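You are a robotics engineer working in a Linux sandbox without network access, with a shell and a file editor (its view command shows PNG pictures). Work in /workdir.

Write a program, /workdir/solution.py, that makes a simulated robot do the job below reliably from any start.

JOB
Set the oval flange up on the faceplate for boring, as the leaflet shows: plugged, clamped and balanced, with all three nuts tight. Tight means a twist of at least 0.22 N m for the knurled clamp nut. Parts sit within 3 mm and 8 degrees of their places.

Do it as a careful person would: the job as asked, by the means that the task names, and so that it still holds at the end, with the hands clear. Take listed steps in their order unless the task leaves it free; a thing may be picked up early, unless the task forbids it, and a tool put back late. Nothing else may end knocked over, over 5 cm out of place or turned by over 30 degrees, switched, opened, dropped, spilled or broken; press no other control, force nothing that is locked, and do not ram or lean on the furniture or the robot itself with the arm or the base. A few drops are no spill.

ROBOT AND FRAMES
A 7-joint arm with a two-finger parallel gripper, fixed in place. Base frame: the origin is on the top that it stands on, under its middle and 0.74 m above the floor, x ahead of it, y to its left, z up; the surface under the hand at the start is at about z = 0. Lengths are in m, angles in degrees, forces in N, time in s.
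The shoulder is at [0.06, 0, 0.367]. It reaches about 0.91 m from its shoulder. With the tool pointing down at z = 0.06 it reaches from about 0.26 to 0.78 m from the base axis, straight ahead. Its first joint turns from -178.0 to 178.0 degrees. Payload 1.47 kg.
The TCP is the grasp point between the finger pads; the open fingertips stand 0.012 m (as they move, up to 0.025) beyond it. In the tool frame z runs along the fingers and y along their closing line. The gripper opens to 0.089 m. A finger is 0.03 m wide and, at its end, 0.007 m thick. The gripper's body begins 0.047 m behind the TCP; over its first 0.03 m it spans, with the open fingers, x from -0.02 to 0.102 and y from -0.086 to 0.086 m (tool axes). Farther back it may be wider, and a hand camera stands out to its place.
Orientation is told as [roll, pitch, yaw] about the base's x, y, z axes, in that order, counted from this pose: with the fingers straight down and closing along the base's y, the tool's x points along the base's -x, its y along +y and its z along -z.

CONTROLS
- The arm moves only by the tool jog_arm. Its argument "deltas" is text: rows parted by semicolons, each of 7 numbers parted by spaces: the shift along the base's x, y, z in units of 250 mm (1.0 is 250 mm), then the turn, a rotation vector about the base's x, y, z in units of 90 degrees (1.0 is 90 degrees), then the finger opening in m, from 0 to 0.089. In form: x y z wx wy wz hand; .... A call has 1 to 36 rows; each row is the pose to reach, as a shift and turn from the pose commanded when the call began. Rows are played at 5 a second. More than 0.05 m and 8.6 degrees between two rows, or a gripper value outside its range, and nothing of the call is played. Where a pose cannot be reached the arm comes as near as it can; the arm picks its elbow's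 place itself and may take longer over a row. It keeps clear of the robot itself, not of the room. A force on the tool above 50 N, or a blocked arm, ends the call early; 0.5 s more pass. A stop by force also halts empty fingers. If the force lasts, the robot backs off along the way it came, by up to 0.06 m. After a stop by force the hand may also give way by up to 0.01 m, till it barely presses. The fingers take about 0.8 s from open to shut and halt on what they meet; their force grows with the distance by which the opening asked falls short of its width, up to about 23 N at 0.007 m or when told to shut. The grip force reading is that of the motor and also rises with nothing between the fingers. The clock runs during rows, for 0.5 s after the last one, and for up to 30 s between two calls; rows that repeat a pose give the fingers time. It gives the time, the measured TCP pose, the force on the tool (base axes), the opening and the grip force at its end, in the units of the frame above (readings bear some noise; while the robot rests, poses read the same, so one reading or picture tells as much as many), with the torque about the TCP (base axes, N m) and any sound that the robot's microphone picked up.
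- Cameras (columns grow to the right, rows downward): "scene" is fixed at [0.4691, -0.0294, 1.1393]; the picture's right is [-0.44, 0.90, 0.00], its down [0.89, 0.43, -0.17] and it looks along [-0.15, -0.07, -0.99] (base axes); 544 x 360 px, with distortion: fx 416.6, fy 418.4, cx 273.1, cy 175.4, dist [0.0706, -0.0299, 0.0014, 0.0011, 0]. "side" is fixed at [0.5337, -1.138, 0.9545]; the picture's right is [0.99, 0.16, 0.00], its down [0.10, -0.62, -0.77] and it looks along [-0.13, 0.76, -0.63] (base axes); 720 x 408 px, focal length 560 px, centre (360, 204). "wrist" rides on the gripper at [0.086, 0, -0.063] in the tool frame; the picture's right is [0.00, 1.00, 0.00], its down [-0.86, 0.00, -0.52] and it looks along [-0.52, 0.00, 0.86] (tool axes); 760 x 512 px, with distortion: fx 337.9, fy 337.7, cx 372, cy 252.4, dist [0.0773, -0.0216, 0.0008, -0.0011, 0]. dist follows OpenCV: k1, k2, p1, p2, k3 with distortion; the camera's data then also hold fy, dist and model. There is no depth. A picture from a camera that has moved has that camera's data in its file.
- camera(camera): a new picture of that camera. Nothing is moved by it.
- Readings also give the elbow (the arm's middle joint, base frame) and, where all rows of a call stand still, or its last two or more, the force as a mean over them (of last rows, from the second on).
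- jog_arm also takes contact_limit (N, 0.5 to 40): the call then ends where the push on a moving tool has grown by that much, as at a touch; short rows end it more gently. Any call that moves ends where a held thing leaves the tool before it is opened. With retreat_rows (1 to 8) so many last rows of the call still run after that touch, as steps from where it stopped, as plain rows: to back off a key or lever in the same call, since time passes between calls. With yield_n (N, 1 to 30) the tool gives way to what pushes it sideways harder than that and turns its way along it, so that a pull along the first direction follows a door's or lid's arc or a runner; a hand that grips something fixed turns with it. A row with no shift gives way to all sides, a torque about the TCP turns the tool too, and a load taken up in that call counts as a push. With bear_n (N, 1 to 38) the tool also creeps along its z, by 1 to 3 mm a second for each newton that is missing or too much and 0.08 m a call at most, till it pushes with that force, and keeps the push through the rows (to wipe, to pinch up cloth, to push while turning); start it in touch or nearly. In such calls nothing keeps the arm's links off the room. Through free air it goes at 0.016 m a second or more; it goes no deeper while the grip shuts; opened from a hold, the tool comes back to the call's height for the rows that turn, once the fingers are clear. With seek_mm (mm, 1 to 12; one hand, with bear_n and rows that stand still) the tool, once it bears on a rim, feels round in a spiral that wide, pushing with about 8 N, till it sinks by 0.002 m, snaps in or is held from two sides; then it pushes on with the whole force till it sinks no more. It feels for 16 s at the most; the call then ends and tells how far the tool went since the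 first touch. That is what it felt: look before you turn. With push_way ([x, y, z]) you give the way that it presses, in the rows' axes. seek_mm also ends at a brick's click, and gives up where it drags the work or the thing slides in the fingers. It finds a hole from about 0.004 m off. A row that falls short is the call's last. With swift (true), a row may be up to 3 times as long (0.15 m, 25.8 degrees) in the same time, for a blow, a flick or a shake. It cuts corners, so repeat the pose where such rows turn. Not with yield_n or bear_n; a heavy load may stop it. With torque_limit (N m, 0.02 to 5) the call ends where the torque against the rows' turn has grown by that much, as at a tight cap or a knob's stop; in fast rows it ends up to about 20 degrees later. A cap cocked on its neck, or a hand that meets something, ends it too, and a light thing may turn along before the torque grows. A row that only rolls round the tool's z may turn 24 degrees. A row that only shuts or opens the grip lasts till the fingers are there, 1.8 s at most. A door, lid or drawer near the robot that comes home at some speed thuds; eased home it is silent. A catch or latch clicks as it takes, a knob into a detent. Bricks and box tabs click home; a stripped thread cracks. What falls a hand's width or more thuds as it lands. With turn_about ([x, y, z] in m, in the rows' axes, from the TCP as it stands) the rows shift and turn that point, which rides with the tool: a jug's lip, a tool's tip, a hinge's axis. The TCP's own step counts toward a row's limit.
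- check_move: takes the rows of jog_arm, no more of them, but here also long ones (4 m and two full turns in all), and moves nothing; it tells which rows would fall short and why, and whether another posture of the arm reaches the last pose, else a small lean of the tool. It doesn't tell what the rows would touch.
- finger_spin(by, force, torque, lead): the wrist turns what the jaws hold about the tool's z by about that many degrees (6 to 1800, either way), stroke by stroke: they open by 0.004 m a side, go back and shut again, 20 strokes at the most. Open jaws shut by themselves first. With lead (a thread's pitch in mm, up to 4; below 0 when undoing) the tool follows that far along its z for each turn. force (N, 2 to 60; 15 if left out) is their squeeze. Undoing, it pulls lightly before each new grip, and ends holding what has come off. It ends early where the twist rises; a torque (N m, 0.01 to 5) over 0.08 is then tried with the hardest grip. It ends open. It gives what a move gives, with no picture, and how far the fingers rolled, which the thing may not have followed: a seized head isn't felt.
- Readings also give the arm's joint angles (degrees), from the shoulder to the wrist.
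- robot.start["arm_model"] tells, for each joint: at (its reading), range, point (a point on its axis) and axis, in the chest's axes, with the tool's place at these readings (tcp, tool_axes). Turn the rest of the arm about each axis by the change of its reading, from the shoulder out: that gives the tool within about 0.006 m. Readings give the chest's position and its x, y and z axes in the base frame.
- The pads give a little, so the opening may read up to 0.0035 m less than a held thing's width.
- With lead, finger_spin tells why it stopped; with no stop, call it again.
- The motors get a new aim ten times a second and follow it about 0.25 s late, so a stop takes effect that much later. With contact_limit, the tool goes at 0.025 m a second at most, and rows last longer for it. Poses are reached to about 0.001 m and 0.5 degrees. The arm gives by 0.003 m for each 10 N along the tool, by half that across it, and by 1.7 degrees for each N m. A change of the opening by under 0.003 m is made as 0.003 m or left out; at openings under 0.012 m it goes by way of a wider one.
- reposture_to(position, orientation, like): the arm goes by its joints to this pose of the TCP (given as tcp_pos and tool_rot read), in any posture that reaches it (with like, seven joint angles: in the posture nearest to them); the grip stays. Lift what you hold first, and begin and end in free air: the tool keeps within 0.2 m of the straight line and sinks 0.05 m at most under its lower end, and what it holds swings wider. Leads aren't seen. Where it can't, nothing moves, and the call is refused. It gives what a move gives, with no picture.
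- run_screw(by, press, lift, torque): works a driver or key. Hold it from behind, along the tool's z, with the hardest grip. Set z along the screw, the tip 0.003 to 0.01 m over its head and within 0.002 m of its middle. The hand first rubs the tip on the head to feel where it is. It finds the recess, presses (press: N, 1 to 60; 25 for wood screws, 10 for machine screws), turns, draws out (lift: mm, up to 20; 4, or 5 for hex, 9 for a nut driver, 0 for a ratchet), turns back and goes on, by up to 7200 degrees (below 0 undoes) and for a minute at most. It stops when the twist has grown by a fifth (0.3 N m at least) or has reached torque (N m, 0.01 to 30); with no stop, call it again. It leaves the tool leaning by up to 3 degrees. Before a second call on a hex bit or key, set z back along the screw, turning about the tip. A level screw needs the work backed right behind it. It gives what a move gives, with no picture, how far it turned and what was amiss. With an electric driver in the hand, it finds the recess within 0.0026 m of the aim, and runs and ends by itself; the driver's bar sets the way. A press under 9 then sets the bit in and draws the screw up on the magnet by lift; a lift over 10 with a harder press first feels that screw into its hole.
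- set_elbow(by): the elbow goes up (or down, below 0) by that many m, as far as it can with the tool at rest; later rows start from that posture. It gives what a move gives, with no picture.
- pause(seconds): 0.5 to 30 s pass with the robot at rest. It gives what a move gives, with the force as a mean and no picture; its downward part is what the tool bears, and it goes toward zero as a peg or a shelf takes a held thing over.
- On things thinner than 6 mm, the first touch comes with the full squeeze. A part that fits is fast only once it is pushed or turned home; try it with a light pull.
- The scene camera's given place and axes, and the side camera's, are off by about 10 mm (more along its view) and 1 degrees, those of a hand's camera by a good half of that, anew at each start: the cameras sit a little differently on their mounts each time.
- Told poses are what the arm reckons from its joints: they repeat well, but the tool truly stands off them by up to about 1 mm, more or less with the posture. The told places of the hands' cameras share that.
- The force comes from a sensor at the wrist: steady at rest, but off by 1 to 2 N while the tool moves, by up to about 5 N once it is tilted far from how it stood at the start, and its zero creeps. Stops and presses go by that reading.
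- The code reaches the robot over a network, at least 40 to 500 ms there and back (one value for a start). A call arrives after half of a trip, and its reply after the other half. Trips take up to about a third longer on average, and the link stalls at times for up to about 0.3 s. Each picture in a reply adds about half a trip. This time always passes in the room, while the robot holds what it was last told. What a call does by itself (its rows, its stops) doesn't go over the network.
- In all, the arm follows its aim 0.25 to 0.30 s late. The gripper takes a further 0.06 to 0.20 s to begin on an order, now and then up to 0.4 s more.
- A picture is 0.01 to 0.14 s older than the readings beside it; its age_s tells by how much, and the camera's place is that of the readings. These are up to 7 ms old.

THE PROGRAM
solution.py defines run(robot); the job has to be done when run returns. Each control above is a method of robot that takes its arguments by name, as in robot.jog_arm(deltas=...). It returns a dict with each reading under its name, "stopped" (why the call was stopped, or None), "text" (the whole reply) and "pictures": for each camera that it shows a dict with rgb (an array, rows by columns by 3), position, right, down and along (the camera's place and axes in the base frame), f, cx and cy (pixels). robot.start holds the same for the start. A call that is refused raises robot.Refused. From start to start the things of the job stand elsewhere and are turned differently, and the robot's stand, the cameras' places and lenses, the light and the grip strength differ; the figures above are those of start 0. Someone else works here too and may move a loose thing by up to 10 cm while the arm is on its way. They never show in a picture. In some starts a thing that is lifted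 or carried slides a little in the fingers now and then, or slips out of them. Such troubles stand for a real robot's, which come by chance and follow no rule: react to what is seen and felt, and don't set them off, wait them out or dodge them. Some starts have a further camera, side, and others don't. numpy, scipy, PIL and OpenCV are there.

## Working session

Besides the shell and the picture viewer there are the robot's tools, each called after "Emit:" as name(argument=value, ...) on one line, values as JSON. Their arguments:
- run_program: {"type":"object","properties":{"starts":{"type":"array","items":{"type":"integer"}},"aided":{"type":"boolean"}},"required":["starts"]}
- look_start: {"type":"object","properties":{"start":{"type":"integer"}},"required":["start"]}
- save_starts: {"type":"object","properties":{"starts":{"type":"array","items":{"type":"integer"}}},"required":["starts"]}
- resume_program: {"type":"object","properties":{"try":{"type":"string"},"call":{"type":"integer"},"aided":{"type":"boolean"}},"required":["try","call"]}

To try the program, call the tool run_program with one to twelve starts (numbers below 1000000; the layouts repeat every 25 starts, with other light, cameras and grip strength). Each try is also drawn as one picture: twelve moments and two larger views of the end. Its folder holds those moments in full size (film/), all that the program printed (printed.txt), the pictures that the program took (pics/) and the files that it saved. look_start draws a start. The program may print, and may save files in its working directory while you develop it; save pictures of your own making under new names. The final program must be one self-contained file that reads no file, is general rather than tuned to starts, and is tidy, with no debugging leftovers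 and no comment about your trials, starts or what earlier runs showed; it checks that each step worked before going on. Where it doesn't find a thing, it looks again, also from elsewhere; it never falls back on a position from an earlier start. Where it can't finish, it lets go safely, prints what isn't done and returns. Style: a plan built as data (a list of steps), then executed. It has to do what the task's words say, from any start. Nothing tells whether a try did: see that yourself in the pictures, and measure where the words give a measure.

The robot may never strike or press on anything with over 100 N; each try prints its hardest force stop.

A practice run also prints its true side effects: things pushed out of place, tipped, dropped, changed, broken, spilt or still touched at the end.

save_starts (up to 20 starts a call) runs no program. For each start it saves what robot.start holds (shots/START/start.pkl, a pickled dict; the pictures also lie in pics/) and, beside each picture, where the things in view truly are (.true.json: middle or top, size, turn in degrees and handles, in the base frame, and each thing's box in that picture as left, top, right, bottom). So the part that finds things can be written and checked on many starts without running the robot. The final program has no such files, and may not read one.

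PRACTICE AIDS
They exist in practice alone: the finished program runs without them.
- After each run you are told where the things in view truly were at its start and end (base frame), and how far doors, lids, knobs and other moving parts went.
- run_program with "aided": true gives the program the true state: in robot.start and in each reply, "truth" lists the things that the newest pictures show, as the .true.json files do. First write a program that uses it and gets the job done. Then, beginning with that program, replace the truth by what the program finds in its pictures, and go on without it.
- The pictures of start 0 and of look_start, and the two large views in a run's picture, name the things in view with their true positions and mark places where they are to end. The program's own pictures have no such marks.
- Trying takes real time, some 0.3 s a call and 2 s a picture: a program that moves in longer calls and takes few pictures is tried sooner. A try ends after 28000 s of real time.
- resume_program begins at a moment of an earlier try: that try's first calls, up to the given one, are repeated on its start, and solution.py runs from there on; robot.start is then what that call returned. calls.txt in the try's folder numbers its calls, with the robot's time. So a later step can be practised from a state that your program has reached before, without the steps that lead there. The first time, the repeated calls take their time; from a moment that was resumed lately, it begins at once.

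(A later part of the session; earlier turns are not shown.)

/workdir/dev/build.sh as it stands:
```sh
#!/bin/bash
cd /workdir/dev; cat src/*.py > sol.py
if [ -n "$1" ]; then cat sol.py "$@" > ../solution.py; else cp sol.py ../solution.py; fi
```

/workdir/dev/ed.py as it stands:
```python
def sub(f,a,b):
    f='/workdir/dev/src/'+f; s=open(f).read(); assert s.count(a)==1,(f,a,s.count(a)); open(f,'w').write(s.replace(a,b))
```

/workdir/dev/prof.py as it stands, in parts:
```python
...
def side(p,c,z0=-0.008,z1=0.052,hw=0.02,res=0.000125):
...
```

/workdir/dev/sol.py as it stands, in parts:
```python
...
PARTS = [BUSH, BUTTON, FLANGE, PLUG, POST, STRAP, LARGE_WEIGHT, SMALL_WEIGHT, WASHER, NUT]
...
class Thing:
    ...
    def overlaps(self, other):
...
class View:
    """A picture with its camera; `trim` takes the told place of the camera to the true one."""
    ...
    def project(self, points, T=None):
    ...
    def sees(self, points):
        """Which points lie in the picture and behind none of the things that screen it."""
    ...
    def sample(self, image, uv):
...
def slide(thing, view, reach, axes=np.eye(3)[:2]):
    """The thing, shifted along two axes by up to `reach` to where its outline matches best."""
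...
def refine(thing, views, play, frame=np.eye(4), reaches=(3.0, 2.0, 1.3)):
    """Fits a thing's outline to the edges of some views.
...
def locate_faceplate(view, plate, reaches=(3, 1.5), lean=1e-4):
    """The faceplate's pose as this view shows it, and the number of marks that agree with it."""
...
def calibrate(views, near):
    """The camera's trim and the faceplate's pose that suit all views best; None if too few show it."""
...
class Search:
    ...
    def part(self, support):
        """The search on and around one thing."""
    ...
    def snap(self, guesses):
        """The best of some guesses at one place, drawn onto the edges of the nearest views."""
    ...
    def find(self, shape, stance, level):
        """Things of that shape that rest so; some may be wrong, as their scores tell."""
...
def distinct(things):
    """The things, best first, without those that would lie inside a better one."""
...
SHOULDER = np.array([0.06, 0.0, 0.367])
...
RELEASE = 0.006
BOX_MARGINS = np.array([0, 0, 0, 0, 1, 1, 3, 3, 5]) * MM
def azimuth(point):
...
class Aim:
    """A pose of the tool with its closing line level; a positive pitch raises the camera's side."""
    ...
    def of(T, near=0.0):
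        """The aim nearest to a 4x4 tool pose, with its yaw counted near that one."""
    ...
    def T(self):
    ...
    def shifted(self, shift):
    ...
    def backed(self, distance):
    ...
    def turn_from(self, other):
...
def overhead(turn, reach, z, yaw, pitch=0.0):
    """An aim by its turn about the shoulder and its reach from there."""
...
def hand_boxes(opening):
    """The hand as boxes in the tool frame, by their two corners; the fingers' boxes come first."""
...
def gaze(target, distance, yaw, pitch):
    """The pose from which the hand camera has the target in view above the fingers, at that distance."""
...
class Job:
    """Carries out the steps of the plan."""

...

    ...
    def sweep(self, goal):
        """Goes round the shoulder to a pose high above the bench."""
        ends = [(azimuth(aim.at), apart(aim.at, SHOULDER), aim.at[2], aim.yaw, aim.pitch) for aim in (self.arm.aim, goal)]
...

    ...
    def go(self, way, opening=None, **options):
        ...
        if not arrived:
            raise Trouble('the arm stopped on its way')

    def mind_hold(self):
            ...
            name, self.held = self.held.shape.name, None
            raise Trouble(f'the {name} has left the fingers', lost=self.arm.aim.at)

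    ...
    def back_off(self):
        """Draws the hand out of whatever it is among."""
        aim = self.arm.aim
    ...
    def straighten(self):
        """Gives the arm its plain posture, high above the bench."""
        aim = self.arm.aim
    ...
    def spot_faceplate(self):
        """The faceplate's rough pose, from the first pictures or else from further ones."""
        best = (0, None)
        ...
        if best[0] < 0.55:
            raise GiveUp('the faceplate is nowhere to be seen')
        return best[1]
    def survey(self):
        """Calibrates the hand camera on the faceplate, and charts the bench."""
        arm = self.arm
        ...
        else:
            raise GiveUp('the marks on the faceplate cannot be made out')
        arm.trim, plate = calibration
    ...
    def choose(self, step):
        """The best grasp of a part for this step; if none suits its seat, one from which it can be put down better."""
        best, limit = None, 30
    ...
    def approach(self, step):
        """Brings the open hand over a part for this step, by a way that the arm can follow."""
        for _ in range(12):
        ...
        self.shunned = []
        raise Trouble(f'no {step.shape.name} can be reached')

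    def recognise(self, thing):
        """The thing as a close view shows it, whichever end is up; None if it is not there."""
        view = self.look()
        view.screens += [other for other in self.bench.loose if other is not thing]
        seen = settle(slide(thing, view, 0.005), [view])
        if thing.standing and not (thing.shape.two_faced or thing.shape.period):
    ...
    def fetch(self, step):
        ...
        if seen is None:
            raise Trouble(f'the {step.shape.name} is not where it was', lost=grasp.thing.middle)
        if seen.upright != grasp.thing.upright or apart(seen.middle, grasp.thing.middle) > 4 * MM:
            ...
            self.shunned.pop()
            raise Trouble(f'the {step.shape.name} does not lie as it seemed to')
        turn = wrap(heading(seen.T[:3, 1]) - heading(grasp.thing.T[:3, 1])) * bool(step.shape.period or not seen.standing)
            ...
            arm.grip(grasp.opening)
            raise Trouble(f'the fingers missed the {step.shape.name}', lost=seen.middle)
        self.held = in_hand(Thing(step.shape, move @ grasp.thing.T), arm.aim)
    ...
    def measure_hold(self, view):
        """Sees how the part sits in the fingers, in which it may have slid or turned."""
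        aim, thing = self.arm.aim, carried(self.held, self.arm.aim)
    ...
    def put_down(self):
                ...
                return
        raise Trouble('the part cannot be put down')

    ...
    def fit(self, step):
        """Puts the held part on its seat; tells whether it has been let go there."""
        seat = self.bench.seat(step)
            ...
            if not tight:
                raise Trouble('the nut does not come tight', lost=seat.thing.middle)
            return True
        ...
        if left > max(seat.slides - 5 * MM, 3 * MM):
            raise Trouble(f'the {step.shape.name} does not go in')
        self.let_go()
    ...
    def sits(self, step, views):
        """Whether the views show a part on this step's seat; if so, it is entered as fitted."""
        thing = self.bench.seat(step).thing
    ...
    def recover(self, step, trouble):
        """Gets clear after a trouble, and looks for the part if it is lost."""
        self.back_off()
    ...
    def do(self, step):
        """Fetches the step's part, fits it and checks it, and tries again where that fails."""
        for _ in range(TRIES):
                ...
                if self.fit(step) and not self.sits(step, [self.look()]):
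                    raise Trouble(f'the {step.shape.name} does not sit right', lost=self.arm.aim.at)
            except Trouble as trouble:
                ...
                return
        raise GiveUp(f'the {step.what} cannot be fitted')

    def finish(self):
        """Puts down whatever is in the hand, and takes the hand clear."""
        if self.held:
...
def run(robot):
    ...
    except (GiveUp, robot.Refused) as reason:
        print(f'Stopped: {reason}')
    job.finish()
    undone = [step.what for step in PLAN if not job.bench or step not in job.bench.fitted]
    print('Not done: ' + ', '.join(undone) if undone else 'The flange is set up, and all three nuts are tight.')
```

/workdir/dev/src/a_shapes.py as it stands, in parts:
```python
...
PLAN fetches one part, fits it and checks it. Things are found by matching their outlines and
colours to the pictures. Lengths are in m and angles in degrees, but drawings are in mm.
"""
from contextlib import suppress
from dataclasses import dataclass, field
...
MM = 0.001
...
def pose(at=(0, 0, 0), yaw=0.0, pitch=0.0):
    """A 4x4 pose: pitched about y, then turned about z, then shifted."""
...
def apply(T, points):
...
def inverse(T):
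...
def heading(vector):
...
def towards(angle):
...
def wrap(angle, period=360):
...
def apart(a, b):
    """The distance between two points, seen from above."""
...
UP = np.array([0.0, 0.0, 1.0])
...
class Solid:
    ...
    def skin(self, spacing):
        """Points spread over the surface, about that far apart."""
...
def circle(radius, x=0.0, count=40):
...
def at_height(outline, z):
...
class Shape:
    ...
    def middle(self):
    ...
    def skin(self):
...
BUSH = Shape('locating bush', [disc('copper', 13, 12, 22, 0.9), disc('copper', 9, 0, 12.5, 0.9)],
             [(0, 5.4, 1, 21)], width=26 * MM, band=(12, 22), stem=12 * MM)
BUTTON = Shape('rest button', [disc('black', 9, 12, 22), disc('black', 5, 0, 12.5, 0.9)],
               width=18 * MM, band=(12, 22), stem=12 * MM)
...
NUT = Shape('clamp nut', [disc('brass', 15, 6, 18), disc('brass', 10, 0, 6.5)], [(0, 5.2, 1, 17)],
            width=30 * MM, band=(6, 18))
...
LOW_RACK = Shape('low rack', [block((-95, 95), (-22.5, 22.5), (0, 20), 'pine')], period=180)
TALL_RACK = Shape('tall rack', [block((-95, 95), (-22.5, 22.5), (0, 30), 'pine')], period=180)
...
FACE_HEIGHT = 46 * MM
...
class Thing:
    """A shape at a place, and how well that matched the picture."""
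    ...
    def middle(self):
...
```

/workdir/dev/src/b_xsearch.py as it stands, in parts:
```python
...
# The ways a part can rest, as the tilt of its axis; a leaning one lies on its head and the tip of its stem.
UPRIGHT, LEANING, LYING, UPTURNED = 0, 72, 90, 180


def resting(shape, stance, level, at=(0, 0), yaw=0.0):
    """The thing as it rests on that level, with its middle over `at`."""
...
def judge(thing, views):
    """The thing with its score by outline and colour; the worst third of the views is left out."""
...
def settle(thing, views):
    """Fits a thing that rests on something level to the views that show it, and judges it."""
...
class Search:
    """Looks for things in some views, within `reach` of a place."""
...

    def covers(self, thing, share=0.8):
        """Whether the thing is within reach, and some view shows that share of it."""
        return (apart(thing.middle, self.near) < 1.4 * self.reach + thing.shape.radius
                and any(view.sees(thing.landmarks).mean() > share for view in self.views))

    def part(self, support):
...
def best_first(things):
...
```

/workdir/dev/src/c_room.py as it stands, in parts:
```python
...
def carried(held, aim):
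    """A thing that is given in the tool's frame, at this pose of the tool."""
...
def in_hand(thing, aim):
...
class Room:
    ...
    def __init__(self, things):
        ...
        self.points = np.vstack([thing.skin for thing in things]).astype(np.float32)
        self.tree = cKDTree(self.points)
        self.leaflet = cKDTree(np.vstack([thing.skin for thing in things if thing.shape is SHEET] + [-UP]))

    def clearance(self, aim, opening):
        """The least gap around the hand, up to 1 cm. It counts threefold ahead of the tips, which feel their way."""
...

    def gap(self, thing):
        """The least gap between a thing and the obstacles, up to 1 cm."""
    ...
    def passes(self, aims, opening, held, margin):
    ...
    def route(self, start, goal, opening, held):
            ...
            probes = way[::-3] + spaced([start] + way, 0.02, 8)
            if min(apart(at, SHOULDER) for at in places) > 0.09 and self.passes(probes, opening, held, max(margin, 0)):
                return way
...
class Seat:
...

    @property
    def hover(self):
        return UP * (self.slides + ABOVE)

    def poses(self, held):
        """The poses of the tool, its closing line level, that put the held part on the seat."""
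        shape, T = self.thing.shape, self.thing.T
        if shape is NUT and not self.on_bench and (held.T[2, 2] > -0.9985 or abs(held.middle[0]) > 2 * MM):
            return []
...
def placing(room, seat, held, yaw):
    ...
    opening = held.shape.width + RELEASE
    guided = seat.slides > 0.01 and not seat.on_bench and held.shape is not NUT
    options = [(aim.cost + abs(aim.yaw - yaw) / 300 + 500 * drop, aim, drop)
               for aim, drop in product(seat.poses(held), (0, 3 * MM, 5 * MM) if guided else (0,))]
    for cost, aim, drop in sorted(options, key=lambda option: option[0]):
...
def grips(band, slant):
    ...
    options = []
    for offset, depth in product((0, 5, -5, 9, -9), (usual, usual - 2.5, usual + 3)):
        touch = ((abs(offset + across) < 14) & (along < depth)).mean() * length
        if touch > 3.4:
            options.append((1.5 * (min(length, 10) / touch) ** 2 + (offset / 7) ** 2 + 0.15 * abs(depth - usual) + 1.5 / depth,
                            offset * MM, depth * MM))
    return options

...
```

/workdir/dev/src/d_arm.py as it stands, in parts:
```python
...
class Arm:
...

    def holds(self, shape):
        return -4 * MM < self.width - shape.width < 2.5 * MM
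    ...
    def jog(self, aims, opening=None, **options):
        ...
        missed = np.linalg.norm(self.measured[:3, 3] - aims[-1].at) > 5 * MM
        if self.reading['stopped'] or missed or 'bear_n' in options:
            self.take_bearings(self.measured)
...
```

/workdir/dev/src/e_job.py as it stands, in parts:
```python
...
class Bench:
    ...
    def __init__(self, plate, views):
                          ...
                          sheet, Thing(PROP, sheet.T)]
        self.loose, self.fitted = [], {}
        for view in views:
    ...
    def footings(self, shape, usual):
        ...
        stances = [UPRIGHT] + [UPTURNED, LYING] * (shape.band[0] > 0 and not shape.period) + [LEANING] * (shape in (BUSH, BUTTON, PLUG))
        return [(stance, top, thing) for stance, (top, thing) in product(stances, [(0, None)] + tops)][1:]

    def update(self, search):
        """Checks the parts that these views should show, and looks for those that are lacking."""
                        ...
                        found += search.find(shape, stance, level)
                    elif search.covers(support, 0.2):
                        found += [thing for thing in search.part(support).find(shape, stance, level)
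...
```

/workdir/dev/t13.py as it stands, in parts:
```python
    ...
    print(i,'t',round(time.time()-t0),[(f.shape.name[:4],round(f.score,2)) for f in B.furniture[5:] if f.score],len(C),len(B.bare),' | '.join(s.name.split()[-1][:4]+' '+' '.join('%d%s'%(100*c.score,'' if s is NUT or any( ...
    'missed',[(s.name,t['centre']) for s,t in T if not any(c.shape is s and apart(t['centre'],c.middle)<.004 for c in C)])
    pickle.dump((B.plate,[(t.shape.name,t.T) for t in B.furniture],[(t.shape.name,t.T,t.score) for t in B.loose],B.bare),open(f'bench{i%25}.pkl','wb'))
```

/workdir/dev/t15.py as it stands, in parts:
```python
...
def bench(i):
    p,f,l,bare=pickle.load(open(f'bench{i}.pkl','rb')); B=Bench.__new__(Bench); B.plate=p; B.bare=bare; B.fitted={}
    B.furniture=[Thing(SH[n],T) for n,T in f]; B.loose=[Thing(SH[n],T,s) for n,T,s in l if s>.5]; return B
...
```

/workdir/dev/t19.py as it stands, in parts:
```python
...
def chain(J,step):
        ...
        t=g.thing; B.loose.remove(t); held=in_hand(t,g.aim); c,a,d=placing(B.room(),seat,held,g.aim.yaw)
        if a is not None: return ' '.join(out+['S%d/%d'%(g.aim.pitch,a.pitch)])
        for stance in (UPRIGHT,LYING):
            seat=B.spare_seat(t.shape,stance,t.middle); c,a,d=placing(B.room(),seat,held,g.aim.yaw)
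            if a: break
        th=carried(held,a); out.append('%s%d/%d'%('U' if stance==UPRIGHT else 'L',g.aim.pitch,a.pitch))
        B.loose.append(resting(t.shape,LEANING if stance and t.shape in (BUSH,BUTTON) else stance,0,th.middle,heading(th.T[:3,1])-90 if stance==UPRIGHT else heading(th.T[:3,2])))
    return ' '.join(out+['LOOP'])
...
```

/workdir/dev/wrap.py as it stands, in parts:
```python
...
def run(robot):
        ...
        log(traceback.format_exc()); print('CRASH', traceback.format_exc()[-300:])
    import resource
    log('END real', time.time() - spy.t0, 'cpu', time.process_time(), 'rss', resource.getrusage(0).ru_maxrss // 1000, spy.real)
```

```bash
cd /workdir/dev; free -m | head -2; python - <<'EOF'
from ed import sub
sub('b_xsearch.py',"""UPRIGHT, LEANING, LYING, UPTURNED = 0, 72, 90, 180
""","""# An upturned part that is let go TOPPLING falls on its side.
UPRIGHT, LEANING, LYING, TOPPLING, UPTURNED = 0, 72, 90, 108, 180
""")
s=open('src/c_room.py').read()
a=s.index('    def clearance(self'); b=s.index('    def gap(self')
s=s[:a]+'''    def around(self, point):
        """The obstacles' points within the fingers' range of about that point."""
        cell = tuple((point / 0.02).round())
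        if cell not in self.cells:
            self.cells[cell] = self.points[self.tree.query_ball_point(0.02 * np.array(cell), 0.11)]
        return self.cells[cell]

    def clearance(self, aim, opening):
        """The least gap around the hand, up to 1 cm. It counts threefold ahead of the tips, which feel their way."""
        boxes = hand_boxes(round(opening, 4))
        centres, halves = boxes.mean(1), (boxes[:, 1] - boxes[:, 0]) / 2
        axes, at = aim.T[:3, :3].astype(np.float32), aim.at.astype(np.float32)
        gaps = centres @ axes[2] + at[2] - halves @ abs(axes[2])
        gaps[:2] *= 3
        for group in (slice(0, 2), slice(2, 6), slice(6, 9)):
            if (gaps - BOX_MARGINS).min() <= 0:
                return 0.0
            points = self.around(aim.at) if group.start < 6 else self.points[(self.points - at) @ axes[:, 2] < -0.035]
            local = (points - at) @ axes
            near = local[((local > boxes[group, 0].min(0) - 0.015) & (local < boxes[group, 1].max(0) + 0.015)).all(1)]
            if len(near):
                outside = np.maximum(abs(near[:, None] - centres[group]) - halves[group], 0)
                outside[..., 2] *= 3 if group.start == 0 else 1
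                gaps[group] = np.minimum(gaps[group], np.sqrt((outside * outside).sum(2).min(0)))
        forearm = aim.wrist + np.outer((0, 0.2, 0.4), SHOULDER + 0.15 * UP - aim.wrist)
        heel = apply(aim.T, (-0.076 * np.sign(aim.pitch), 0, -0.247))
        return min((gaps - BOX_MARGINS).min(), self.leaflet.query(forearm, distance_upper_bound=0.1)[0].min() - 0.08,
                   self.tree.query(heel, distance_upper_bound=0.08)[0] - 0.06 if abs(aim.pitch) > 35 else 1, 0.01)

'''+s[b:]
open('src/c_room.py','w').write(s)
sub('c_room.py',"""        self.tree = cKDTree(self.points)
""","""        self.tree, self.cells = cKDTree(self.points), {}
""")
sub('c_room.py',"self.passes(probes, opening, held, max(margin, 0))","self.passes(probes, opening, held, margin)")
sub('c_room.py',"""    guided = seat.slides > 0.01 and not seat.on_bench and held.shape is not NUT
""","")
sub('c_room.py',"""               for aim, drop in product(seat.poses(held), (0, 3 * MM, 5 * MM) if guided else (0,))]""",
"""               for aim, drop in product(seat.poses(held), seat.drops)]""")
sub('c_room.py','''    def poses(self, held):''','''    @property
    def drops(self):
        """The heights from which the part may be let go: once it is guided, or when it is to lie anyway."""
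        guided = self.slides > 0.01 and not self.on_bench and self.thing.shape is not NUT
        most = min(self.slides - 6.5 * MM, 0.013) if guided or not self.thing.upright else MM
        return np.arange(0, most, 2.5 * MM)

    def poses(self, held):''')
sub('c_room.py',"""    for offset, depth in product((0, 5, -5, 9, -9), (usual, usual - 2.5, usual + 3)):
        touch = ((abs(offset + across) < 14) & (along < depth)).mean() * length
        if touch > 3.4:
            options.append((1.5 * (min(length, 10) / touch) ** 2 + (offset / 7) ** 2 + 0.15 * abs(depth - usual) + 1.5 / depth,
                            offset * MM, depth * MM))
""","""    for offset, depth in product((0, 3, -3, 6, -6, 9, -9), {usual + 3, usual, max(usual - 2.5, 1), 1, -2}):
        touch = ((abs(offset + across) < 14) & (along < depth)).mean() * length
        bite = depth - along.min()
        if touch > 3.4 and bite > 3:
            options.append((1.5 * (min(length, 10) / touch) ** 2 + (offset / 7) ** 2 + 0.15 * abs(depth - usual) + 4 / bite,
                            offset * MM, depth * MM))
""")
sub('e_job.py',"""        return [(stance, top, thing) for stance, (top, thing) in product(stances, [(0, None)] + tops)][1:]
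""","""        return ([(stance, top, thing) for stance, (top, thing) in product(stances, [(0, None)] + tops)][1:]
                + [(UPRIGHT, rack.height - shape.stem, None) for rack in (LOW_RACK, TALL_RACK) if 0 < shape.stem < rack.height])
""")
EOF
cat > src/f_job.py <<'EOF'


# Survey poses as (turn from the faceplate about the shoulder, reach, pitch); views of the faceplate as
# (twist, distance, pitch); and places around the faceplate to look at when a part is still missing.
SURVEY = ((75, 0.36, 5), (42, 0.5, 25), (5, 0.54, 25), (-32, 0.54, 25), (-35, 0.36, 0), (22, 0.36, 0))
GAZES = ((180, 0.27, 22), (60, 0.25, 0), (180, 0.2, -8), (300, 0.25, 0))
NOOKS = ((-0.42, 0.26), (-0.24, 0.26), (-0.38, 0.02), (-0.22, -0.16), (-0.08, 0.13), (0.04, -0.19), (0.28, -0.14),
         (0.16, 0.08), (0.34, 0.22))
HIGH = 0.34
TRIES = 12
TWIST, TIGHT = 0.35, 0.26


class Job:
    """Carries out the steps of the plan."""

    def __init__(self, robot):
        self.robot = robot
        self.arm = Arm(robot)
        self.bench = None
        self.held = None
        self.shunned = []
        self.doubted = UP

    # -------------------------------------------------------- moving and looking

    def sweep(self, goal):
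        """Goes round the shoulder to a pose high above the bench."""
        ends = [(azimuth(aim.at), apart(aim.at, SHOULDER), aim.at[2], aim.yaw, aim.pitch) for aim in (self.arm.aim, goal)]
        way = np.linspace(*ends, int(abs(ends[1][0] - ends[0][0]) / 10) + 2)[1:]
        self.arm.follow([overhead(turn, reach, z, yaw, pitch) for turn, reach, z, yaw, pitch in way], 0.0)

    def travel(self, goal, opening=None, beyond=()):
        """Goes to a pose by a clear way, if the arm can follow that and the poses beyond; tells whether it went."""
        for _ in range(2):
            way = self.bench.room().route(self.arm.aim, goal, max(opening or 0, self.arm.width), self.held)
            if way and not self.arm.falls_short(way + list(beyond)):
                self.go(way, opening)
                return True
            if way is None or not self.arm.contorted:
                break
            self.straighten()
        return False

    def go(self, way, opening=None, **options):
        arrived = self.arm.follow(way, opening, **options)
        self.mind_hold()
        if not arrived:
            raise Trouble('the arm stopped on its way')

    def mind_hold(self):
        if self.held and not self.arm.holds(self.held.shape):
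            name, self.held = self.held.shape.name, None
            raise Trouble(f'the {name} has left the fingers', lost=self.arm.aim.at)

    def look(self):
        view = self.arm.look()
        view.screens += self.bench.fixed
        return view

    def look_at(self, place, sides):
        """Views of a place from that many sides."""
        views = []
        for aim in self.bench.room().vantages(place, sides):
            with suppress(Trouble):
                if self.travel(aim, 0.0):
                    views.append(self.look())
        return views

    def back_off(self):
        """Draws the hand out of whatever it is among."""
        aim = self.arm.aim
        if aim.at[2] < 0.17:
            self.arm.follow([aim.shifted(UP * 0.05) if self.held else aim.backed(0.06)], contact_limit=15)

    def straighten(self):
        """Gives the arm its plain posture, high above the bench."""
        aim = self.arm.aim
        goal = overhead(azimuth(aim.at), 0.4, HIGH, azimuth(aim.at) + np.clip(aim.yaw - azimuth(aim.at), 90, 270))
        self.arm.follow(self.bench.room().route(aim, goal, self.arm.width, self.held) or [aim.backed(0.08)])
        if self.arm.aim.at[2] > HIGH - 0.05:
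            self.arm.straighten(goal)
        self.mind_hold()

    # -------------------------------------------------------- surveying

    def spot_faceplate(self):
        """The faceplate's rough pose, from the first pictures or else from further ones."""
        best = (0, None)
        for picture in self.robot.start['pictures'].values():
            if best[0] < 0.7:
                best = max(best, spot_faceplate(View(picture)), key=lambda spot: spot[0])
        for turn in (0, -50, 50, 100, -100):
            if best[0] < 0.7:
                self.sweep(overhead(turn, 0.4, HIGH, turn + 180, 10))
                views = (self.arm.look(), View(self.robot.camera(camera='scene')['pictures']['scene']))
                best = max(best, *map(spot_faceplate, views), key=lambda spot: spot[0])
        if best[0] < 0.55:
            raise GiveUp('the faceplate is nowhere to be seen')
        return best[1]

    def survey(self):
        """Calibrates the hand camera on the faceplate, and charts the bench."""
        arm = self.arm
        arm.follow([Aim(np.r_[arm.aim.at[:2], max(HIGH, arm.aim.at[2])], arm.aim.yaw)], 0.0)
        arm.straighten(Aim(arm.aim.at, azimuth(arm.aim.at) + 180))
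        rough, views, calibration = self.spot_faceplate(), [], None
        for skew in (0, 12, -12):
            way = azimuth(rough[:3, 3]) + skew
            aims = [overhead(way + turn, reach, HIGH, way + turn + 180, pitch) for turn, reach, pitch in SURVEY]
            for aim in aims + [gaze(rough[:3, 3], distance, way + twist, pitch) for twist, distance, pitch in GAZES]:
                self.sweep(aim)
                views.append(arm.look())
            calibration = calibrate(views, rough)
            if calibration:
                break
            self.sweep(aims[-1])
        else:
            raise GiveUp('the marks on the faceplate cannot be made out')
        arm.trim, plate = calibration
        ring = apply(plate, at_height(circle(0.07), MM))
        for view in views:
            view.T = view.told @ arm.trim
        arm.neutral = np.median(np.vstack([view.sample(view.chroma, view.project(ring))[view.sees(ring)] for view in views]), 0)
        for view in views:
            view.neutral = arm.neutral
        self.bench = Bench(plate, views)
        self.comb(2)

    def comb(self, sides):
        """Looks into all corners of the bench, as long as a part is lacking."""
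        for nook in sorted(apply(self.bench.plate, at_height(np.array(NOOKS), -FACE_HEIGHT)), key=azimuth, reverse=True):
            if self.bench.lacking():
                self.search(nook, sides)

    def search(self, place, sides=3):
        views = self.look_at(place * (1, 1, 0), sides)
        if views:
            self.bench.update(Search(views, place, 0.2))

    # -------------------------------------------------------- taking a part

    def choose(self, step):
        """The best grasp of a part for this step; if none suits its seat, one from which it can be put down better."""
        best, limit = None, 30
        things = [thing for thing in self.bench.loose if thing.shape is step.shape]
        for (stance, extra), thing in product(((None, 0), (UPRIGHT, 8), (LYING, 14), (TOPPLING, 14)), things):
            if stance not in ((None, UPRIGHT) if thing.upright else (TOPPLING,) if thing.standing else (None, UPRIGHT, LYING)):
                continue
            if limit > extra + 2:
                seat = self.bench.seat(step) if stance is None else self.bench.spare_seat(step.shape, stance, thing.middle)
                grasp = plan_grasp(self.bench.room(thing), thing, seat, limit - extra, self.shunned)
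                if grasp:
                    best, limit = grasp, grasp.cost + extra - 2
        return best

    def approach(self, step):
        """Brings the open hand over a part for this step, by a way that the arm can follow."""
        for _ in range(12):
            grasp = self.choose(step)
            if grasp is None:
                break
            self.shunned.append(grasp.aim)
            if self.travel(grasp.aim.backed(APPROACH), grasp.opening, [grasp.hover, grasp.aim] + grasp.way_out):
                self.go([grasp.hover])
                return grasp
        self.shunned = []
        places = [thing.middle for thing in self.bench.loose if thing.shape is step.shape]
        raise Trouble(f'no {step.shape.name} can be reached', lost=places[0] if places else None)

    def recognise(self, thing):
        """The thing as a close view shows it, whichever end is up; None if it is not there.

        If it was missed here before and then found again, the hand's shadow is taken to hide it.
        """
        view = self.look()
        view.screens += [other for other in self.bench.loose if other is not thing]
        seen = settle(slide(thing, view, 0.005), [view])
        if thing.standing and not (thing.shape.two_faced or thing.shape.period):
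            other = resting(thing.shape, UPTURNED * thing.upright, thing.skin[:, 2].min(), thing.middle)
            other = settle(slide(other, view, 0.008), [view])
            seen = other if other.score > max(seen.score + 0.1, SURE) else seen
        if seen.score > LIKELY:
            return seen
        again, self.doubted = np.linalg.norm(self.doubted - thing.middle) < 3 * MM, thing.middle
        return thing if again else None

    def fetch(self, step):
        arm, loose = self.arm, self.bench.loose
        grasp = self.approach(step)
        seen = self.recognise(grasp.thing)
        loose.remove(grasp.thing)
        if seen is None:
            self.shunned.pop()
            raise Trouble(f'the {step.shape.name} is not where it was', lost=grasp.thing.middle)
        if seen.upright != grasp.thing.upright or apart(seen.middle, grasp.thing.middle) > 4 * MM:
            loose.append(seen)
            self.shunned.pop()
            raise Trouble(f'the {step.shape.name} does not lie as it seemed to')
        turn = wrap(heading(seen.T[:3, 1]) - heading(grasp.thing.T[:3, 1])) * bool(step.shape.period or not seen.standing)
        move = pose(np.r_[seen.middle[:2], 0], turn) @ pose(-np.r_[grasp.thing.middle[:2], 0])
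        aim, *way = (Aim.of(move @ aim.T, aim.yaw) for aim in [grasp.aim] + grasp.way_out)
        arm.follow([aim.backed(0.035), aim], contact_limit=5)
        if np.linalg.norm(arm.aim.at - aim.at) < 2.5 * MM:
            arm.grip(0.0)
        if not arm.holds(step.shape) or arm.opening > 0:
            arm.grip(grasp.opening)
            raise Trouble(f'the fingers missed the {step.shape.name}', lost=seen.middle)
        self.held = in_hand(Thing(step.shape, move @ grasp.thing.T), arm.aim)
        self.shunned = []
        self.go(way, step=0.02)

    # -------------------------------------------------------- putting it in place

    def measure_hold(self, view):
        """Sees how the part sits in the fingers, in which it may have slid or turned."""
        aim, thing = self.arm.aim, carried(self.held, self.arm.aim)
        level = pose(yaw=aim.yaw)
        ahead, aside = level[:3, :2].T
        guesses = [thing]
        for tilt, axis in product((0, -10, 10, -20, 20), (UP, ahead)):
            tilted = pose(aim.at, aim.yaw, tilt) @ inverse(pose(aim.at, aim.yaw)) @ thing.T
            guesses.append(slide(Thing(thing.shape, tilted), view, 0.01, np.array([axis, aside * 0.15])))
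        same, *others = (refine(guess, [view], (1, 0.8, 1.5, 0.3, 3, 1.5), level)
                         for guess in guesses[:1] + best_first(guesses[1:])[:3])
        best = max(others, key=score_of)
        seen = best if best.score > same.score + 0.06 else same
        if seen.score > 0.35:
            self.held = in_hand(seen, aim)

    def line_up(self, seat):
        """Brings the held part over the seat.

        Gives the tool's pose with the part seated and how far above that it lets go; None if the hold does not suit.
        """
        arm, room = self.arm, self.bench.room()
        for _ in range(3):
            _, aim, drop = placing(room, seat, self.held, arm.aim.yaw)
            if aim is None or not self.travel(aim.shifted(seat.hover), beyond=[aim]):
                return None
            view = self.look()
            self.measure_hold(view)
            better = min(seat.poses(self.held), key=aim.turn_from, default=None)
            if better and better.turn_from(aim) < 3 and np.linalg.norm(better.at - aim.at) < 3 * MM:
                view.screens.append(carried(self.held, arm.aim))
                plate, count = locate_faceplate(view, self.bench.plate)
                shift = apply(plate @ inverse(self.bench.plate), seat.thing.middle) - seat.thing.middle
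                trusted = count > 70 and np.linalg.norm(shift) < 2.5 * MM and not seat.on_bench
                return better.shifted(shift * (1, 1, 0) * trusted), drop
        return None

    def lower(self, aim, drop, force):
        """Lowers the held part until it is down or pushes with that force; tells how far above its seat it is."""
        arm = self.arm
        above = aim.shifted(UP * (arm.aim.at[2] - aim.at[2]))
        arm.follow([above, aim.shifted(UP * (drop or -2 * MM))], contact_limit=force)
        self.mind_hold()
        return arm.aim.at[2] - aim.at[2]

    def feel_in(self, aim):
        """Feels for the hole with a light push, and eases off; tells how far above its seat the part is."""
        arm = self.arm
        arm.jog([arm.aim] * 4, bear_n=5, seek_mm=3, push_way=[0, 0, -1])
        arm.jog([arm.aim] * 4, yield_n=2)
        self.mind_hold()
        return arm.aim.at[2] - aim.at[2]

    def let_go(self):
        shape, self.held = self.held.shape, None
        self.arm.grip(shape.width + RELEASE)
        self.arm.follow([self.arm.aim.backed(0.06)], contact_limit=15)

    def put_down(self):
        """Puts the held part on a free spot of the bench, upright if the hold allows, and sees how it rests."""
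        for stance in (UPRIGHT, LYING, TOPPLING):
            seat = self.bench.spare_seat(self.held.shape, stance, self.arm.aim.at)
            lined_up = self.line_up(seat)
            if lined_up:
                self.lower(*lined_up, 4)
                self.let_go()
                self.search(seat.thing.middle)
                return
        raise Trouble('the part cannot be put down')

    def screw_down(self):
        """Turns the nut down its stud; tells whether the twist rose enough."""
        for _ in range(6):
            self.arm.spin(by=1800, lead=1.5, torque=TWIST)
            why = self.arm.reading['stopped'] or ''
            slipped_at = re.search(r'at about ([\d.]+) N m', why)
            if 'rose to the torque' in why or slipped_at and float(slipped_at[1]) > TIGHT:
                return True
            if 'nothing' in why:
                break
        return False

    def fit(self, step):
        """Puts the held part on its seat; tells whether it has been let go there."""
        seat = self.bench.seat(step)
        lined_up = self.line_up(seat)
        if lined_up is None:
            self.put_down()
            return False
        aim, drop = lined_up
        entered = seat.slides - 0.5 * MM if step.shape is NUT else max(seat.slides - 5 * MM, 3 * MM)
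        left = self.lower(aim, drop, 6)
        if left > (entered if step.shape is NUT else drop + 2 * MM):
            left = self.lower(aim, drop, 14)
        if left > entered and seat.slides:
            left = self.feel_in(aim)
        if left > entered:
            raise Trouble(f'the {step.shape.name} does not go in')
        tight = step.shape is not NUT or self.screw_down()
        self.let_go()
        if not tight:
            raise Trouble('the nut does not come tight', lost=seat.thing.middle)
        return True

    def sits(self, step, views):
        """Whether the views show a part on this step's seat; if so, it is entered as fitted."""
        thing = self.bench.seat(step).thing
        seen = judge(refine(thing, views, (1.5, 1.5, 1.5, 1, 1, 2 if thing.shape.period else 0.01)), views)
        if seen.score > LIKELY and np.linalg.norm(seen.landmarks - thing.landmarks, axis=1).max() < 2.5 * MM:
            self.bench.fitted[step] = thing
        return step in self.bench.fitted

    # -------------------------------------------------------- steps

    def recover(self, step, trouble):
        """Gets clear after a trouble, and looks for the part if it is lost."""
        self.back_off()
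        self.mind_hold()
        if trouble.lost is None:
            self.straighten()
            return
        seat = self.bench.seat(step).thing
        if apart(trouble.lost, seat.middle) < 0.04:
            views = self.look_at(seat.middle, 3)
            if views and step.shape is not NUT and self.sits(step, views):
                return
            askew = judge(refine(seat, views, (5, 5, 8, 6, 6, 8), reaches=(12, 8, 5, 3, 2, 1.3)), views) if views else seat
            if askew.score > SURE:
                self.bench.loose.append(askew)
            elif views:
                self.bench.update(Search(views, seat.middle, 0.2))
        else:
            self.search(trouble.lost)
        for turn in range(0, 360, 90):
            if step.shape in self.bench.lacking():
                self.search(trouble.lost + 0.16 * towards(azimuth(trouble.lost) + turn), 2)

    def do(self, step):
        """Fetches the step's part, fits it and checks it, and tries again where that fails."""
        trouble = None
        for _ in range(TRIES):
            try:
                if trouble:
                    self.recover(step, trouble)
                    trouble = None
                if self.held is None and step not in self.bench.fitted:
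                    if not any(thing.shape is step.shape for thing in self.bench.loose):
                        self.comb(3)
                    self.fetch(step)
                if self.held and self.fit(step) and not self.sits(step, [self.look()]):
                    raise Trouble(f'the {step.shape.name} does not sit right', lost=self.bench.seat(step).thing.middle)
            except Trouble as new:
                print(f'{step.what}: {new}')
                trouble = new
            if step in self.bench.fitted:
                return
        raise GiveUp(f'the {step.what} cannot be fitted')

    def finish(self):
        """Puts down whatever is in the hand, and takes the hand clear."""
        if self.held:
            with suppress(Trouble):
                self.back_off()
                self.put_down()
        if self.held:
            self.arm.follow([self.arm.aim.shifted(-UP * self.arm.aim.at[2])], contact_limit=4)
            self.let_go()
        aim = self.arm.aim
        self.arm.follow([Aim(np.r_[aim.at[:2], max(aim.at[2], 0.25)], aim.yaw, aim.pitch)])


def run(robot):
    job = Job(robot)
    try:
        job.survey()
        for step in PLAN:
            job.do(step)
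    except (GiveUp, robot.Refused) as reason:
        print(f'Stopped: {reason}')
    job.finish()
    undone = [step.what for step in PLAN if not job.bench or step not in job.bench.fitted]
    print('Not done: ' + ', '.join(undone) if undone else 'The flange is set up, and all three nuts are tight.')
EOF
python - <<'EOF'
from ed import sub
sub('a_shapes.py',"from contextlib import suppress","import re\nfrom contextlib import suppress")
sub('d_arm.py',"""    def holds(self, shape):""",'''    @property
    def contorted(self):
        """Whether the elbow has swung far out of the arm's plane."""
        return abs(self.reading['joint angles'][2]) > 30

    def holds(self, shape):''')
sub('d_arm.py',"missed or 'bear_n' in options:","missed or {'bear_n', 'yield_n'} & set(options):")
s=open('t19.py').read().replace("for stance in (UPRIGHT,LYING)","for stance in (UPRIGHT,LYING,TOPPLING)").replace("LEANING if stance and t.shape in (BUSH,BUTTON) else stance","LEANING if stance and t.shape in (BUSH,BUTTON) else min(stance,90)").replace("['S%d/%d'%(g.aim.pitch,a.pitch)]","['S%d/%d d%d c%d'%(g.aim.pitch,a.pitch,d*1000,g.cost)]").replace("'%s%d/%d'%('U' if stance==UPRIGHT else 'L',g.aim.pitch,a.pitch)","'%s%d/%d d%d'%('U' if stance==UPRIGHT else 'L',g.aim.pitch,a.pitch,d*1000)")
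open('t19.py','w').write(s)
EOF
./build.sh dbg.py wrap.py;(timeout 550 python t19.py 0 1 2 3 4 > o1.txt 2>&1 &) ; timeout 550 python t19.py 5 6 7 8 9 10 11 > o2.txt 2>&1; sleep 10; cat o1.txt o2.txt
```

```text
               total        used        free      shared  buff/cache   available
Mem:            3984         293        3741          13         146        3691
centre bush 72 ['S-20/52 d5 c9', 'S-20/52 d5 c9', 'S38/-33 d5 c10'] t11
outer bush 72 ['S-20/52 d5 c9', 'S-20/52 d5 c10', 'S20/-52 d5 c10'] t8
centre bush 180 ['L38/-34 d2 S38/-34 d5 c10'] t4
first rest button 72 ['S-20/52 d5 c13', 'S52/-19 d5 c13', 'S45/-27 d5 c12'] t6
first rest button 180 ['L38/-34 d5 S52/-20 d5 c11'] t3
centre plug 72 ['S-20/52 d0 c6', 'S-38/34 d0 c6', 'S38/-34 d0 c5'] t13
centre plug 90 ['L0/0 d0 S45/-45 d5 c11', 'S-38/52 d7 c11', 'S45/-45 d5 c10'] t7
centre plug 180 ['L45/-45 d7 S52/-38 d2 c9'] t4
first heel post 90 ['S-45/45 d0 c9', 'S-38/52 d2 c11', 'S45/-45 d5 c12'] t5
first clamp nut 90 ['L-10/-10 d0 U45/-45 d0 S0/0 d0 c1', 'U-38/52 d0 S0/0 d0 c1', 'U45/-45 d0 S0/0 d0 c1'] t12
first clamp nut 180 ['L38/-34 d0 U45/-45 d0 S0/0 d0 c1'] t4
flange 180 ['L-30/41 d0 S52/-37 d0 c5'] t15
```

```bash
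cd /workdir/dev; python - <<'EOF'
from ed import sub
sub('f_job.py',"""        tight = step.shape is not NUT or self.screw_down()
        self.let_go()
        if not tight:
            raise Trouble('the nut does not come tight', lost=seat.thing.middle)
        return True
""","""        self.fast = step.shape is not NUT or self.screw_down()
        self.let_go()
        return True
""")
sub('f_job.py','''"""Whether the views show a part on this step's seat; if so, it is entered as fitted."""''','''"""Whether the views show the step's part on its seat, and a nut came tight; if so, it is entered as fitted."""''')
sub('f_job.py',"""        if seen.score > LIKELY and np.linalg.norm(seen.landmarks - thing.landmarks, axis=1).max() < 2.5 * MM:
""","""        off = np.linalg.norm(seen.landmarks - thing.landmarks, axis=1).max()
        if seen.score > LIKELY and off < 2.5 * MM and (step.shape is not NUT or self.tight):
""")
sub('f_job.py',"self.fast = step.shape is not NUT or self.screw_down()","self.tight = step.shape is NUT and self.screw_down()")
sub('f_job.py',"if views and step.shape is not NUT and self.sits(step, views):","if views and self.sits(step, views):")
sub('f_job.py',"""        self.doubted = UP
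""","""        self.doubted = UP
        self.tight = False
""")
sub('f_job.py',"""        trouble = None
        for _ in range(TRIES):""","""        trouble, self.tight = None, False
        for _ in range(TRIES):""")
EOF
cat >> wrap.py <<'EOF'
_ST = []
def _dump(job, tag):
    b = job.bench; pk = lambda t: (t.shape.name, t.T, t.score)
    _ST.append(dict(tag=tag, pic=job.robot.pic, T=job.arm.T, yaw=job.arm.aim.yaw, width=job.arm.width, held=job.held and pk(job.held), trim=job.arm.trim, neutral=job.arm.neutral, plate=b.plate,
        bare=b.bare, furniture=[pk(t) for t in b.furniture], loose=[pk(t) for t in b.loose], fitted=[PLAN.index(s) for s in b.fitted]))
    pickle.dump(_ST, open('states.pkl', 'wb'))
_look = Job.look
def _look2(self):
    v = _look(self); _dump(self, 'look'); return v
Job.look = _look2
EOF
./build.sh dbg.py wrap.py;(timeout 550 python t13.py 25 26 27 28 29 30 > o1.txt 2>&1 &) ; timeout 550 python t13.py 31 32 33 34 35 36 > o2.txt 2>&1; sleep 45; cat o1.txt o2.txt | cut -c1-330
```

```text
25 t 14 [('tall', 0.82), ('low ', 0.78), ('wash', 0.7)] 16 1197 bush 78 74 | butt 81 78 | flan 80 | plug 75 74 | post 68 68 | clam 90 90 | weig 96 | weig 94 | wash  | nut 91 90 90 missed [('clamp washer', [0.585, -0.246, 0.023]), ('clamp washer', [0.619, -0.28, 0.023]), ('clamp washer', [0.652, -0.315, 0.023])]
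26 t 13 [('low ', 0.88), ('tall', 0.84), ('wash', 0.8)] 16 1113 bush 89 79 | butt 86 82 | flan 85 | plug 78 78 | post 78 75 | clam 91 91 | weig 96 | weig 95 | wash  | nut 93 89 88 missed [('clamp washer', [0.646, -0.295, 0.023]), ('clamp washer', [0.685, -0.323, 0.023]), ('clamp washer', [0.724, -0.351, 0.023])]
27 t 12 [('tall', 0.86), ('low ', 0.74), ('wash', 0.74)] 16 1049 bush 85 63? | butt 82 79 | flan 82 | plug 83 82 | post 69 68 | clam 93 91 | weig 97 | weig 96 | wash  | nut 93 90 88 missed [('locating bush', [0.16, 0.012, 0.019]), ('clamp washer', [0.552, -0.378, 0.023]), ('clamp washer', [0.59, -0.407, 0.023]), ('clamp washer',
28 t 13 [('low ', 0.91), ('wash', 0.89), ('tall', 0.85)] 16 1040 bush 85 85 | butt 84 80 | flan 83 | plug 78 75 | post 68 68 | clam 93 92 | weig 97 | weig 96 | wash  | nut 91 91 88 missed [('clamp washer', [0.603, -0.282, 0.023]), ('clamp washer', [0.618, -0.328, 0.023]), ('clamp washer', [0.633, -0.373, 0.023])]
29 t 24 [('tall', 0.7), ('low ', 0.7), ('wash', 0.62)] 16 1088 bush 71 70 | butt 78 67? | flan 77 | plug 77 75 | post 65 61 | clam 90 81 | weig 94 | weig 92 | wash  | nut 87 83 82 missed [('rest button', [0.373, 0.281, 0.011]), ('clamp washer', [0.535, -0.22, 0.023]), ('clamp washer', [0.58, -0.235, 0.023]), ('clamp washer', [0.
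30 t 11 [('wash', 0.85), ('tall', 0.81)] 16 1326 bush 85 78 | butt 85 73? | flan 85 | plug 85 81 | post 71 68 | clam 93 93 | weig 97 | weig 96 | wash  | nut 91 90 81 missed [('rest button', [0.498, -0.036, 0.011]), ('clamp washer', [0.164, -0.509, 0.023]), ('clamp washer', [0.17, -0.557, 0.023]), ('clamp washer', [0.176, -0.604,
31 t 14 [('tall', 0.84), ('low ', 0.8), ('wash', 0.73)] 16 1113 bush 85 81 | butt 82 80 | flan 83 | plug 80 80 | post 75 72 | clam 89 84 | weig 96 | weig 96 | wash  | nut 93 92 92 missed [('clamp washer', [0.57, -0.224, 0.023]), ('clamp washer', [0.605, -0.257, 0.023]), ('clamp washer', [0.639, -0.291, 0.023])]
32 t 16 [('low ', 0.9), ('tall', 0.88), ('wash', 0.78)] 16 1256 bush 87 87 | butt 88 86 | flan 84 | plug 79 76 | post 70 69 | clam 93 92 | weig 96 | weig 96 | wash  | nut 94 93 88 missed [('clamp washer', [0.701, -0.167, 0.023]), ('clamp washer', [0.71, -0.214, 0.023]), ('clamp washer', [0.72, -0.261, 0.023])]
33 t 14 [('tall', 0.84), ('wash', 0.84), ('low ', 0.78)] 16 1335 bush 88 84 | butt 84 82 | flan 83 | plug 84 82 | post 76 72 | clam 94 91 | weig 97 | weig 96 | wash  | nut 93 92 82 missed [('clamp washer', [0.507, 0.361, 0.023]), ('clamp washer', [0.555, 0.357, 0.023]), ('clamp washer', [0.602, 0.352, 0.023])]
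34 t 14 [('low ', 0.9), ('tall', 0.82), ('wash', 0.77)] 16 1152 bush 88 84 | butt 82 74 | flan 81 | plug 76 74 | post 79 71 | clam 93 92 | weig 97 | weig 96 | wash  | nut 93 90 90 missed [('clamp washer', [0.535, -0.312, 0.023]), ('clamp washer', [0.579, -0.33, 0.023]), ('clamp washer', [0.624, -0.347, 0.023])]
35 t 13 [('tall', 0.87), ('low ', 0.82), ('wash', 0.78)] 16 1271 bush 80 78 | butt 87 83 | flan 81 | plug 82 81 | post 78 75 | clam 93 91 | weig 96 | weig 96 | wash  | nut 92 90 90 missed [('clamp washer', [0.629, 0.283, 0.023]), ('clamp washer', [0.675, 0.295, 0.023]), ('clamp washer', [0.722, 0.307, 0.023])]
36 t 14 [('tall', 0.82), ('wash', 0.8), ('low ', 0.75)] 16 1239 bush 87 77 | butt 83 82 | flan 77 | plug 82 80 | post 68 68 | clam 91 91 | weig 96 | weig 96 | wash  | nut 93 92 90 missed [('clamp washer', [0.67, -0.294, 0.023]), ('clamp washer', [0.7, -0.332, 0.023]), ('clamp washer', [0.73, -0.369, 0.023])]
```

```bash
cd /workdir/dev; python - <<'EOF'
from ed import sub
sub('b_xsearch.py','''    def covers(self, thing, share=0.8):
        """Whether the thing is within reach, and some view shows that share of it."""
        return (apart(thing.middle, self.near) < 1.4 * self.reach + thing.shape.radius
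                and any(view.sees(thing.landmarks).mean() > share for view in self.views))
''','''    def reaches(self, thing):
        return apart(thing.middle, self.near) < 1.4 * self.reach + thing.shape.radius

    def covers(self, thing):
        """Whether the thing is within reach, and some view shows most of it."""
        return self.reaches(thing) and any(view.sees(thing.landmarks).mean() > 0.8 for view in self.views)
''')
sub('e_job.py',"search.covers(support, 0.2)","search.reaches(support)")
s=open('t13.py').read().replace("'missed',[(s.name,t['centre'])","'missed',[(s.name,t['centre'],[(c.middle.round(3),c.T[2,2].round(2)) for c in C if c.shape is s and apart(t['centre'],c.middle)<.05])")
open('t13.py','w').write(s)
EOF
./build.sh dbg.py wrap.py;(timeout 550 python t13.py 25 26 27 28 29 30 > o1.txt 2>&1 &) ; timeout 550 python t13.py 31 32 33 34 35 36 > o2.txt 2>&1; sleep 25; cat o1.txt o2.txt | sed -E 's/\[\(.(tall|low|wash).*\)\] 1/ 1/' | cut -c1-330
```

```text
25 t 18  19 1197 bush 78 74 | butt 81 78 | flan 80 | plug 75 74 | post 68 68 | clam 90 90 | weig 96 | weig 94 | wash 86 85 84 | nut 91 90 90 missed []
26 t 16  19 1113 bush 89 79 | butt 86 82 | flan 85 | plug 78 78 | post 78 75 | clam 91 91 | weig 96 | weig 95 | wash 87 87 83 | nut 93 89 88 missed []
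27 t 14  19 1049 bush 85 76 | butt 82 79 | flan 82 | plug 83 82 | post 69 68 | clam 93 91 | weig 97 | weig 96 | wash 87 87 83 | nut 93 90 88 missed []
28 t 15  19 1040 bush 85 85 | butt 84 80 | flan 83 | plug 78 75 | post 68 68 | clam 93 92 | weig 97 | weig 96 | wash 88 86 86 | nut 91 91 88 missed []
29 t 39  19 1088 bush 71 70 | butt 78 61 | flan 77 | plug 77 75 | post 65 61 | clam 90 81 | weig 94 | weig 92 | wash 82 82 80 | nut 87 83 82 missed []
30 t 12  19 1326 bush 85 78 | butt 85 67 | flan 85 | plug 85 81 | post 71 68 | clam 93 93 | weig 97 | weig 96 | wash 87 83 83 | nut 91 90 81 missed []
31 t 18  19 1113 bush 85 81 | butt 82 80 | flan 83 | plug 80 80 | post 75 72 | clam 89 84 | weig 96 | weig 96 | wash 87 86 86 | nut 93 92 92 missed []
32 t 25  19 1256 bush 87 87 | butt 88 86 | flan 84 | plug 79 76 | post 70 69 | clam 93 92 | weig 96 | weig 96 | wash 86 85 84 | nut 94 93 88 missed []
33 t 14  19 1335 bush 88 84 | butt 84 82 | flan 83 | plug 84 82 | post 76 72 | clam 94 91 | weig 97 | weig 96 | wash 89 88 87 | nut 93 92 82 missed []
34 t 16  19 1152 bush 88 84 | butt 82 74 | flan 81 | plug 76 74 | post 79 71 | clam 93 92 | weig 97 | weig 96 | wash 88 87 83 | nut 93 90 90 missed []
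35 t 14  19 1271 bush 80 78 | butt 87 83 | flan 81 | plug 82 81 | post 78 75 | clam 93 91 | weig 96 | weig 96 | wash 85 85 82 | nut 92 90 90 missed []
36 t 14  19 1239 bush 87 77 | butt 83 82 | flan 77 | plug 82 80 | post 68 68 | clam 91 91 | weig 96 | weig 96 | wash 86 86 84 | nut 93 92 90 missed []
```

```bash
cd /workdir/dev; python - <<'EOF'
from ed import sub
s=open('src/e_job.py').read(); a=s.index('    def update(self, search):')
s=s[:a]+'''    def doubts(self, thing):
        """How often the hand has come for such a thing at this very place in vain."""
        return sum(other.shape is thing.shape and np.linalg.norm(other.middle - thing.middle) < 4 * MM for other in self.missed)

    def weighed(self, thing):
        return Thing(thing.shape, thing.T, thing.score * 0.85 ** self.doubts(thing))

    def finds(self, search, shape, usual):
        """The parts of one kind that the search shows."""
        for stance, level, support in self.footings(shape, usual):
            if support is None:
                yield from search.find(shape, stance, level)
            elif search.reaches(support):
                yield from (thing for thing in search.part(support).find(shape, stance, level)
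                            if support.holds(np.r_[thing.middle[:2], support.middle[2]][None], 0)[0])

    def update(self, search):
        """Checks the parts that these views should show, and looks for those that are lacking."""
        self.loose = [self.weighed(settle(search.snap([thing]), search.views)) if search.covers(thing) else thing
                      for thing in self.loose]
        for usual in (True, False):
            found = self.loose + [self.weighed(thing) for shape in self.lacking(SURE) for thing in self.finds(search, shape, usual)]
            found = distinct(thing for thing in found if thing.score > LIKELY
                             and not any(thing.overlaps(other) for other in self.fitted.values()))
            self.loose = [thing for shape in PARTS for thing in [t for t in found if t.shape is shape][:self.wanted(shape)]]
'''
open('src/e_job.py','w').write(s)
sub('e_job.py',"self.loose, self.fitted = [], {}","self.loose, self.missed, self.fitted = [], [], {}")
sub('f_job.py',"""        self.doubted = UP
""","")
sub('f_job.py',"""        if seen.score > LIKELY:
            return seen
        again, self.doubted = np.linalg.norm(self.doubted - thing.middle) < 3 * MM, thing.middle
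        return thing if again else None
""","""        return seen if seen.score > LIKELY else thing if self.bench.doubts(thing) else None
""")
sub('f_job.py',"""        if seen is None:
            self.shunned.pop()
""","""        if seen is None:
            self.bench.missed.append(grasp.thing)
            self.shunned.pop()
""")
sub('f_job.py',"""            arm.grip(grasp.opening)
            raise""","""            arm.grip(grasp.opening)
            self.bench.missed.append(seen)
            raise""")
sub('f_job.py',"            if step.shape in self.bench.lacking():\n","            if step.shape in self.bench.lacking(SURE if turn < 180 else LIKELY) or step.shape in self.bench.lacking(0.55):\n")
sub('f_job.py',"step.shape in self.bench.lacking(SURE if turn < 180 else LIKELY) or step.shape in self.bench.lacking(0.55)","step.shape in self.bench.lacking(SURE)")
s=open('t15.py').read().replace("B.fitted={}","B.fitted={}; B.missed=[]").replace("for stance in (UPRIGHT,LYING)","for stance in (UPRIGHT,LYING,TOPPLING)"); open('t15.py','w').write(s)
EOF
./build.sh dbg.py wrap.py; (timeout 560 python t15.py 0 1 2 3 4 5 > o1.txt 2>&1 &) ; timeout 560 python t15.py 6 7 8 9 10 11 > o2.txt 2>&1; sleep 25; cat o1.txt o2.txt | sed -E 's/[a-z]{3} [1-4] p0\|//g'
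```

```text
0 t15 plu 2 p-10|plu 2 p-10|was 3 p10|nut 2 p0
1 t21 bus 5 p-10|fla 3 p10|was 3 p10|was 7 p10 T4|nut>B 3 p20|nut>B 5 p38|nut 2 p0
2 t16 bus 11 p-30|pos 2 p-10|was 3 p10|was 5 p10|nut>B 3 p20|nut 2 p0
3 t13 str 5 p0|wei 3 p10|wei 8 p38|was 3 p10|nut>B 4 p30|nut 2 p0
4 t23 pos 3 p-10|nut 2 p0 T3|nut>B 3 p20 T3|nut>B 3 p20|nut 2 p0
5 t38 bus 7 p-20 T4|but 5 p-10 T8|fla 1 p-10|pos 4 p-10|wei 4 p10|nut>B 3 p-20 T7|nut 2 p0 T4|nut>B 3 p20 T4|nut 3 p0
6 t25 bus 5 p-10 T3|bus 6 p-10 T3|plu 2 p-10|pos 3 p-10|wei 8 p20 T5|nut 2 p0
7 t12 pos 11 p-45|wei 3 p10|was 3 p10|was 3 p10|nut 2 p0
8 t12 str 7 p-10|nut 2 p0
9 t19 but 6 p0 T4|plu 3 p-10 T4|str 7 p0|wei 7 p30|was 3 p10|nut 2 p0
10 t16 was 3 p10|was 5 p10|nut>B 5 p38|nut>B 4 p30|nut 2 p0
11 t16 bus 11 p-30|but 5 p10|wei 5 p20|was 3 p10|was 4 p10|was 7 p20 T3|nut 2 p0
```

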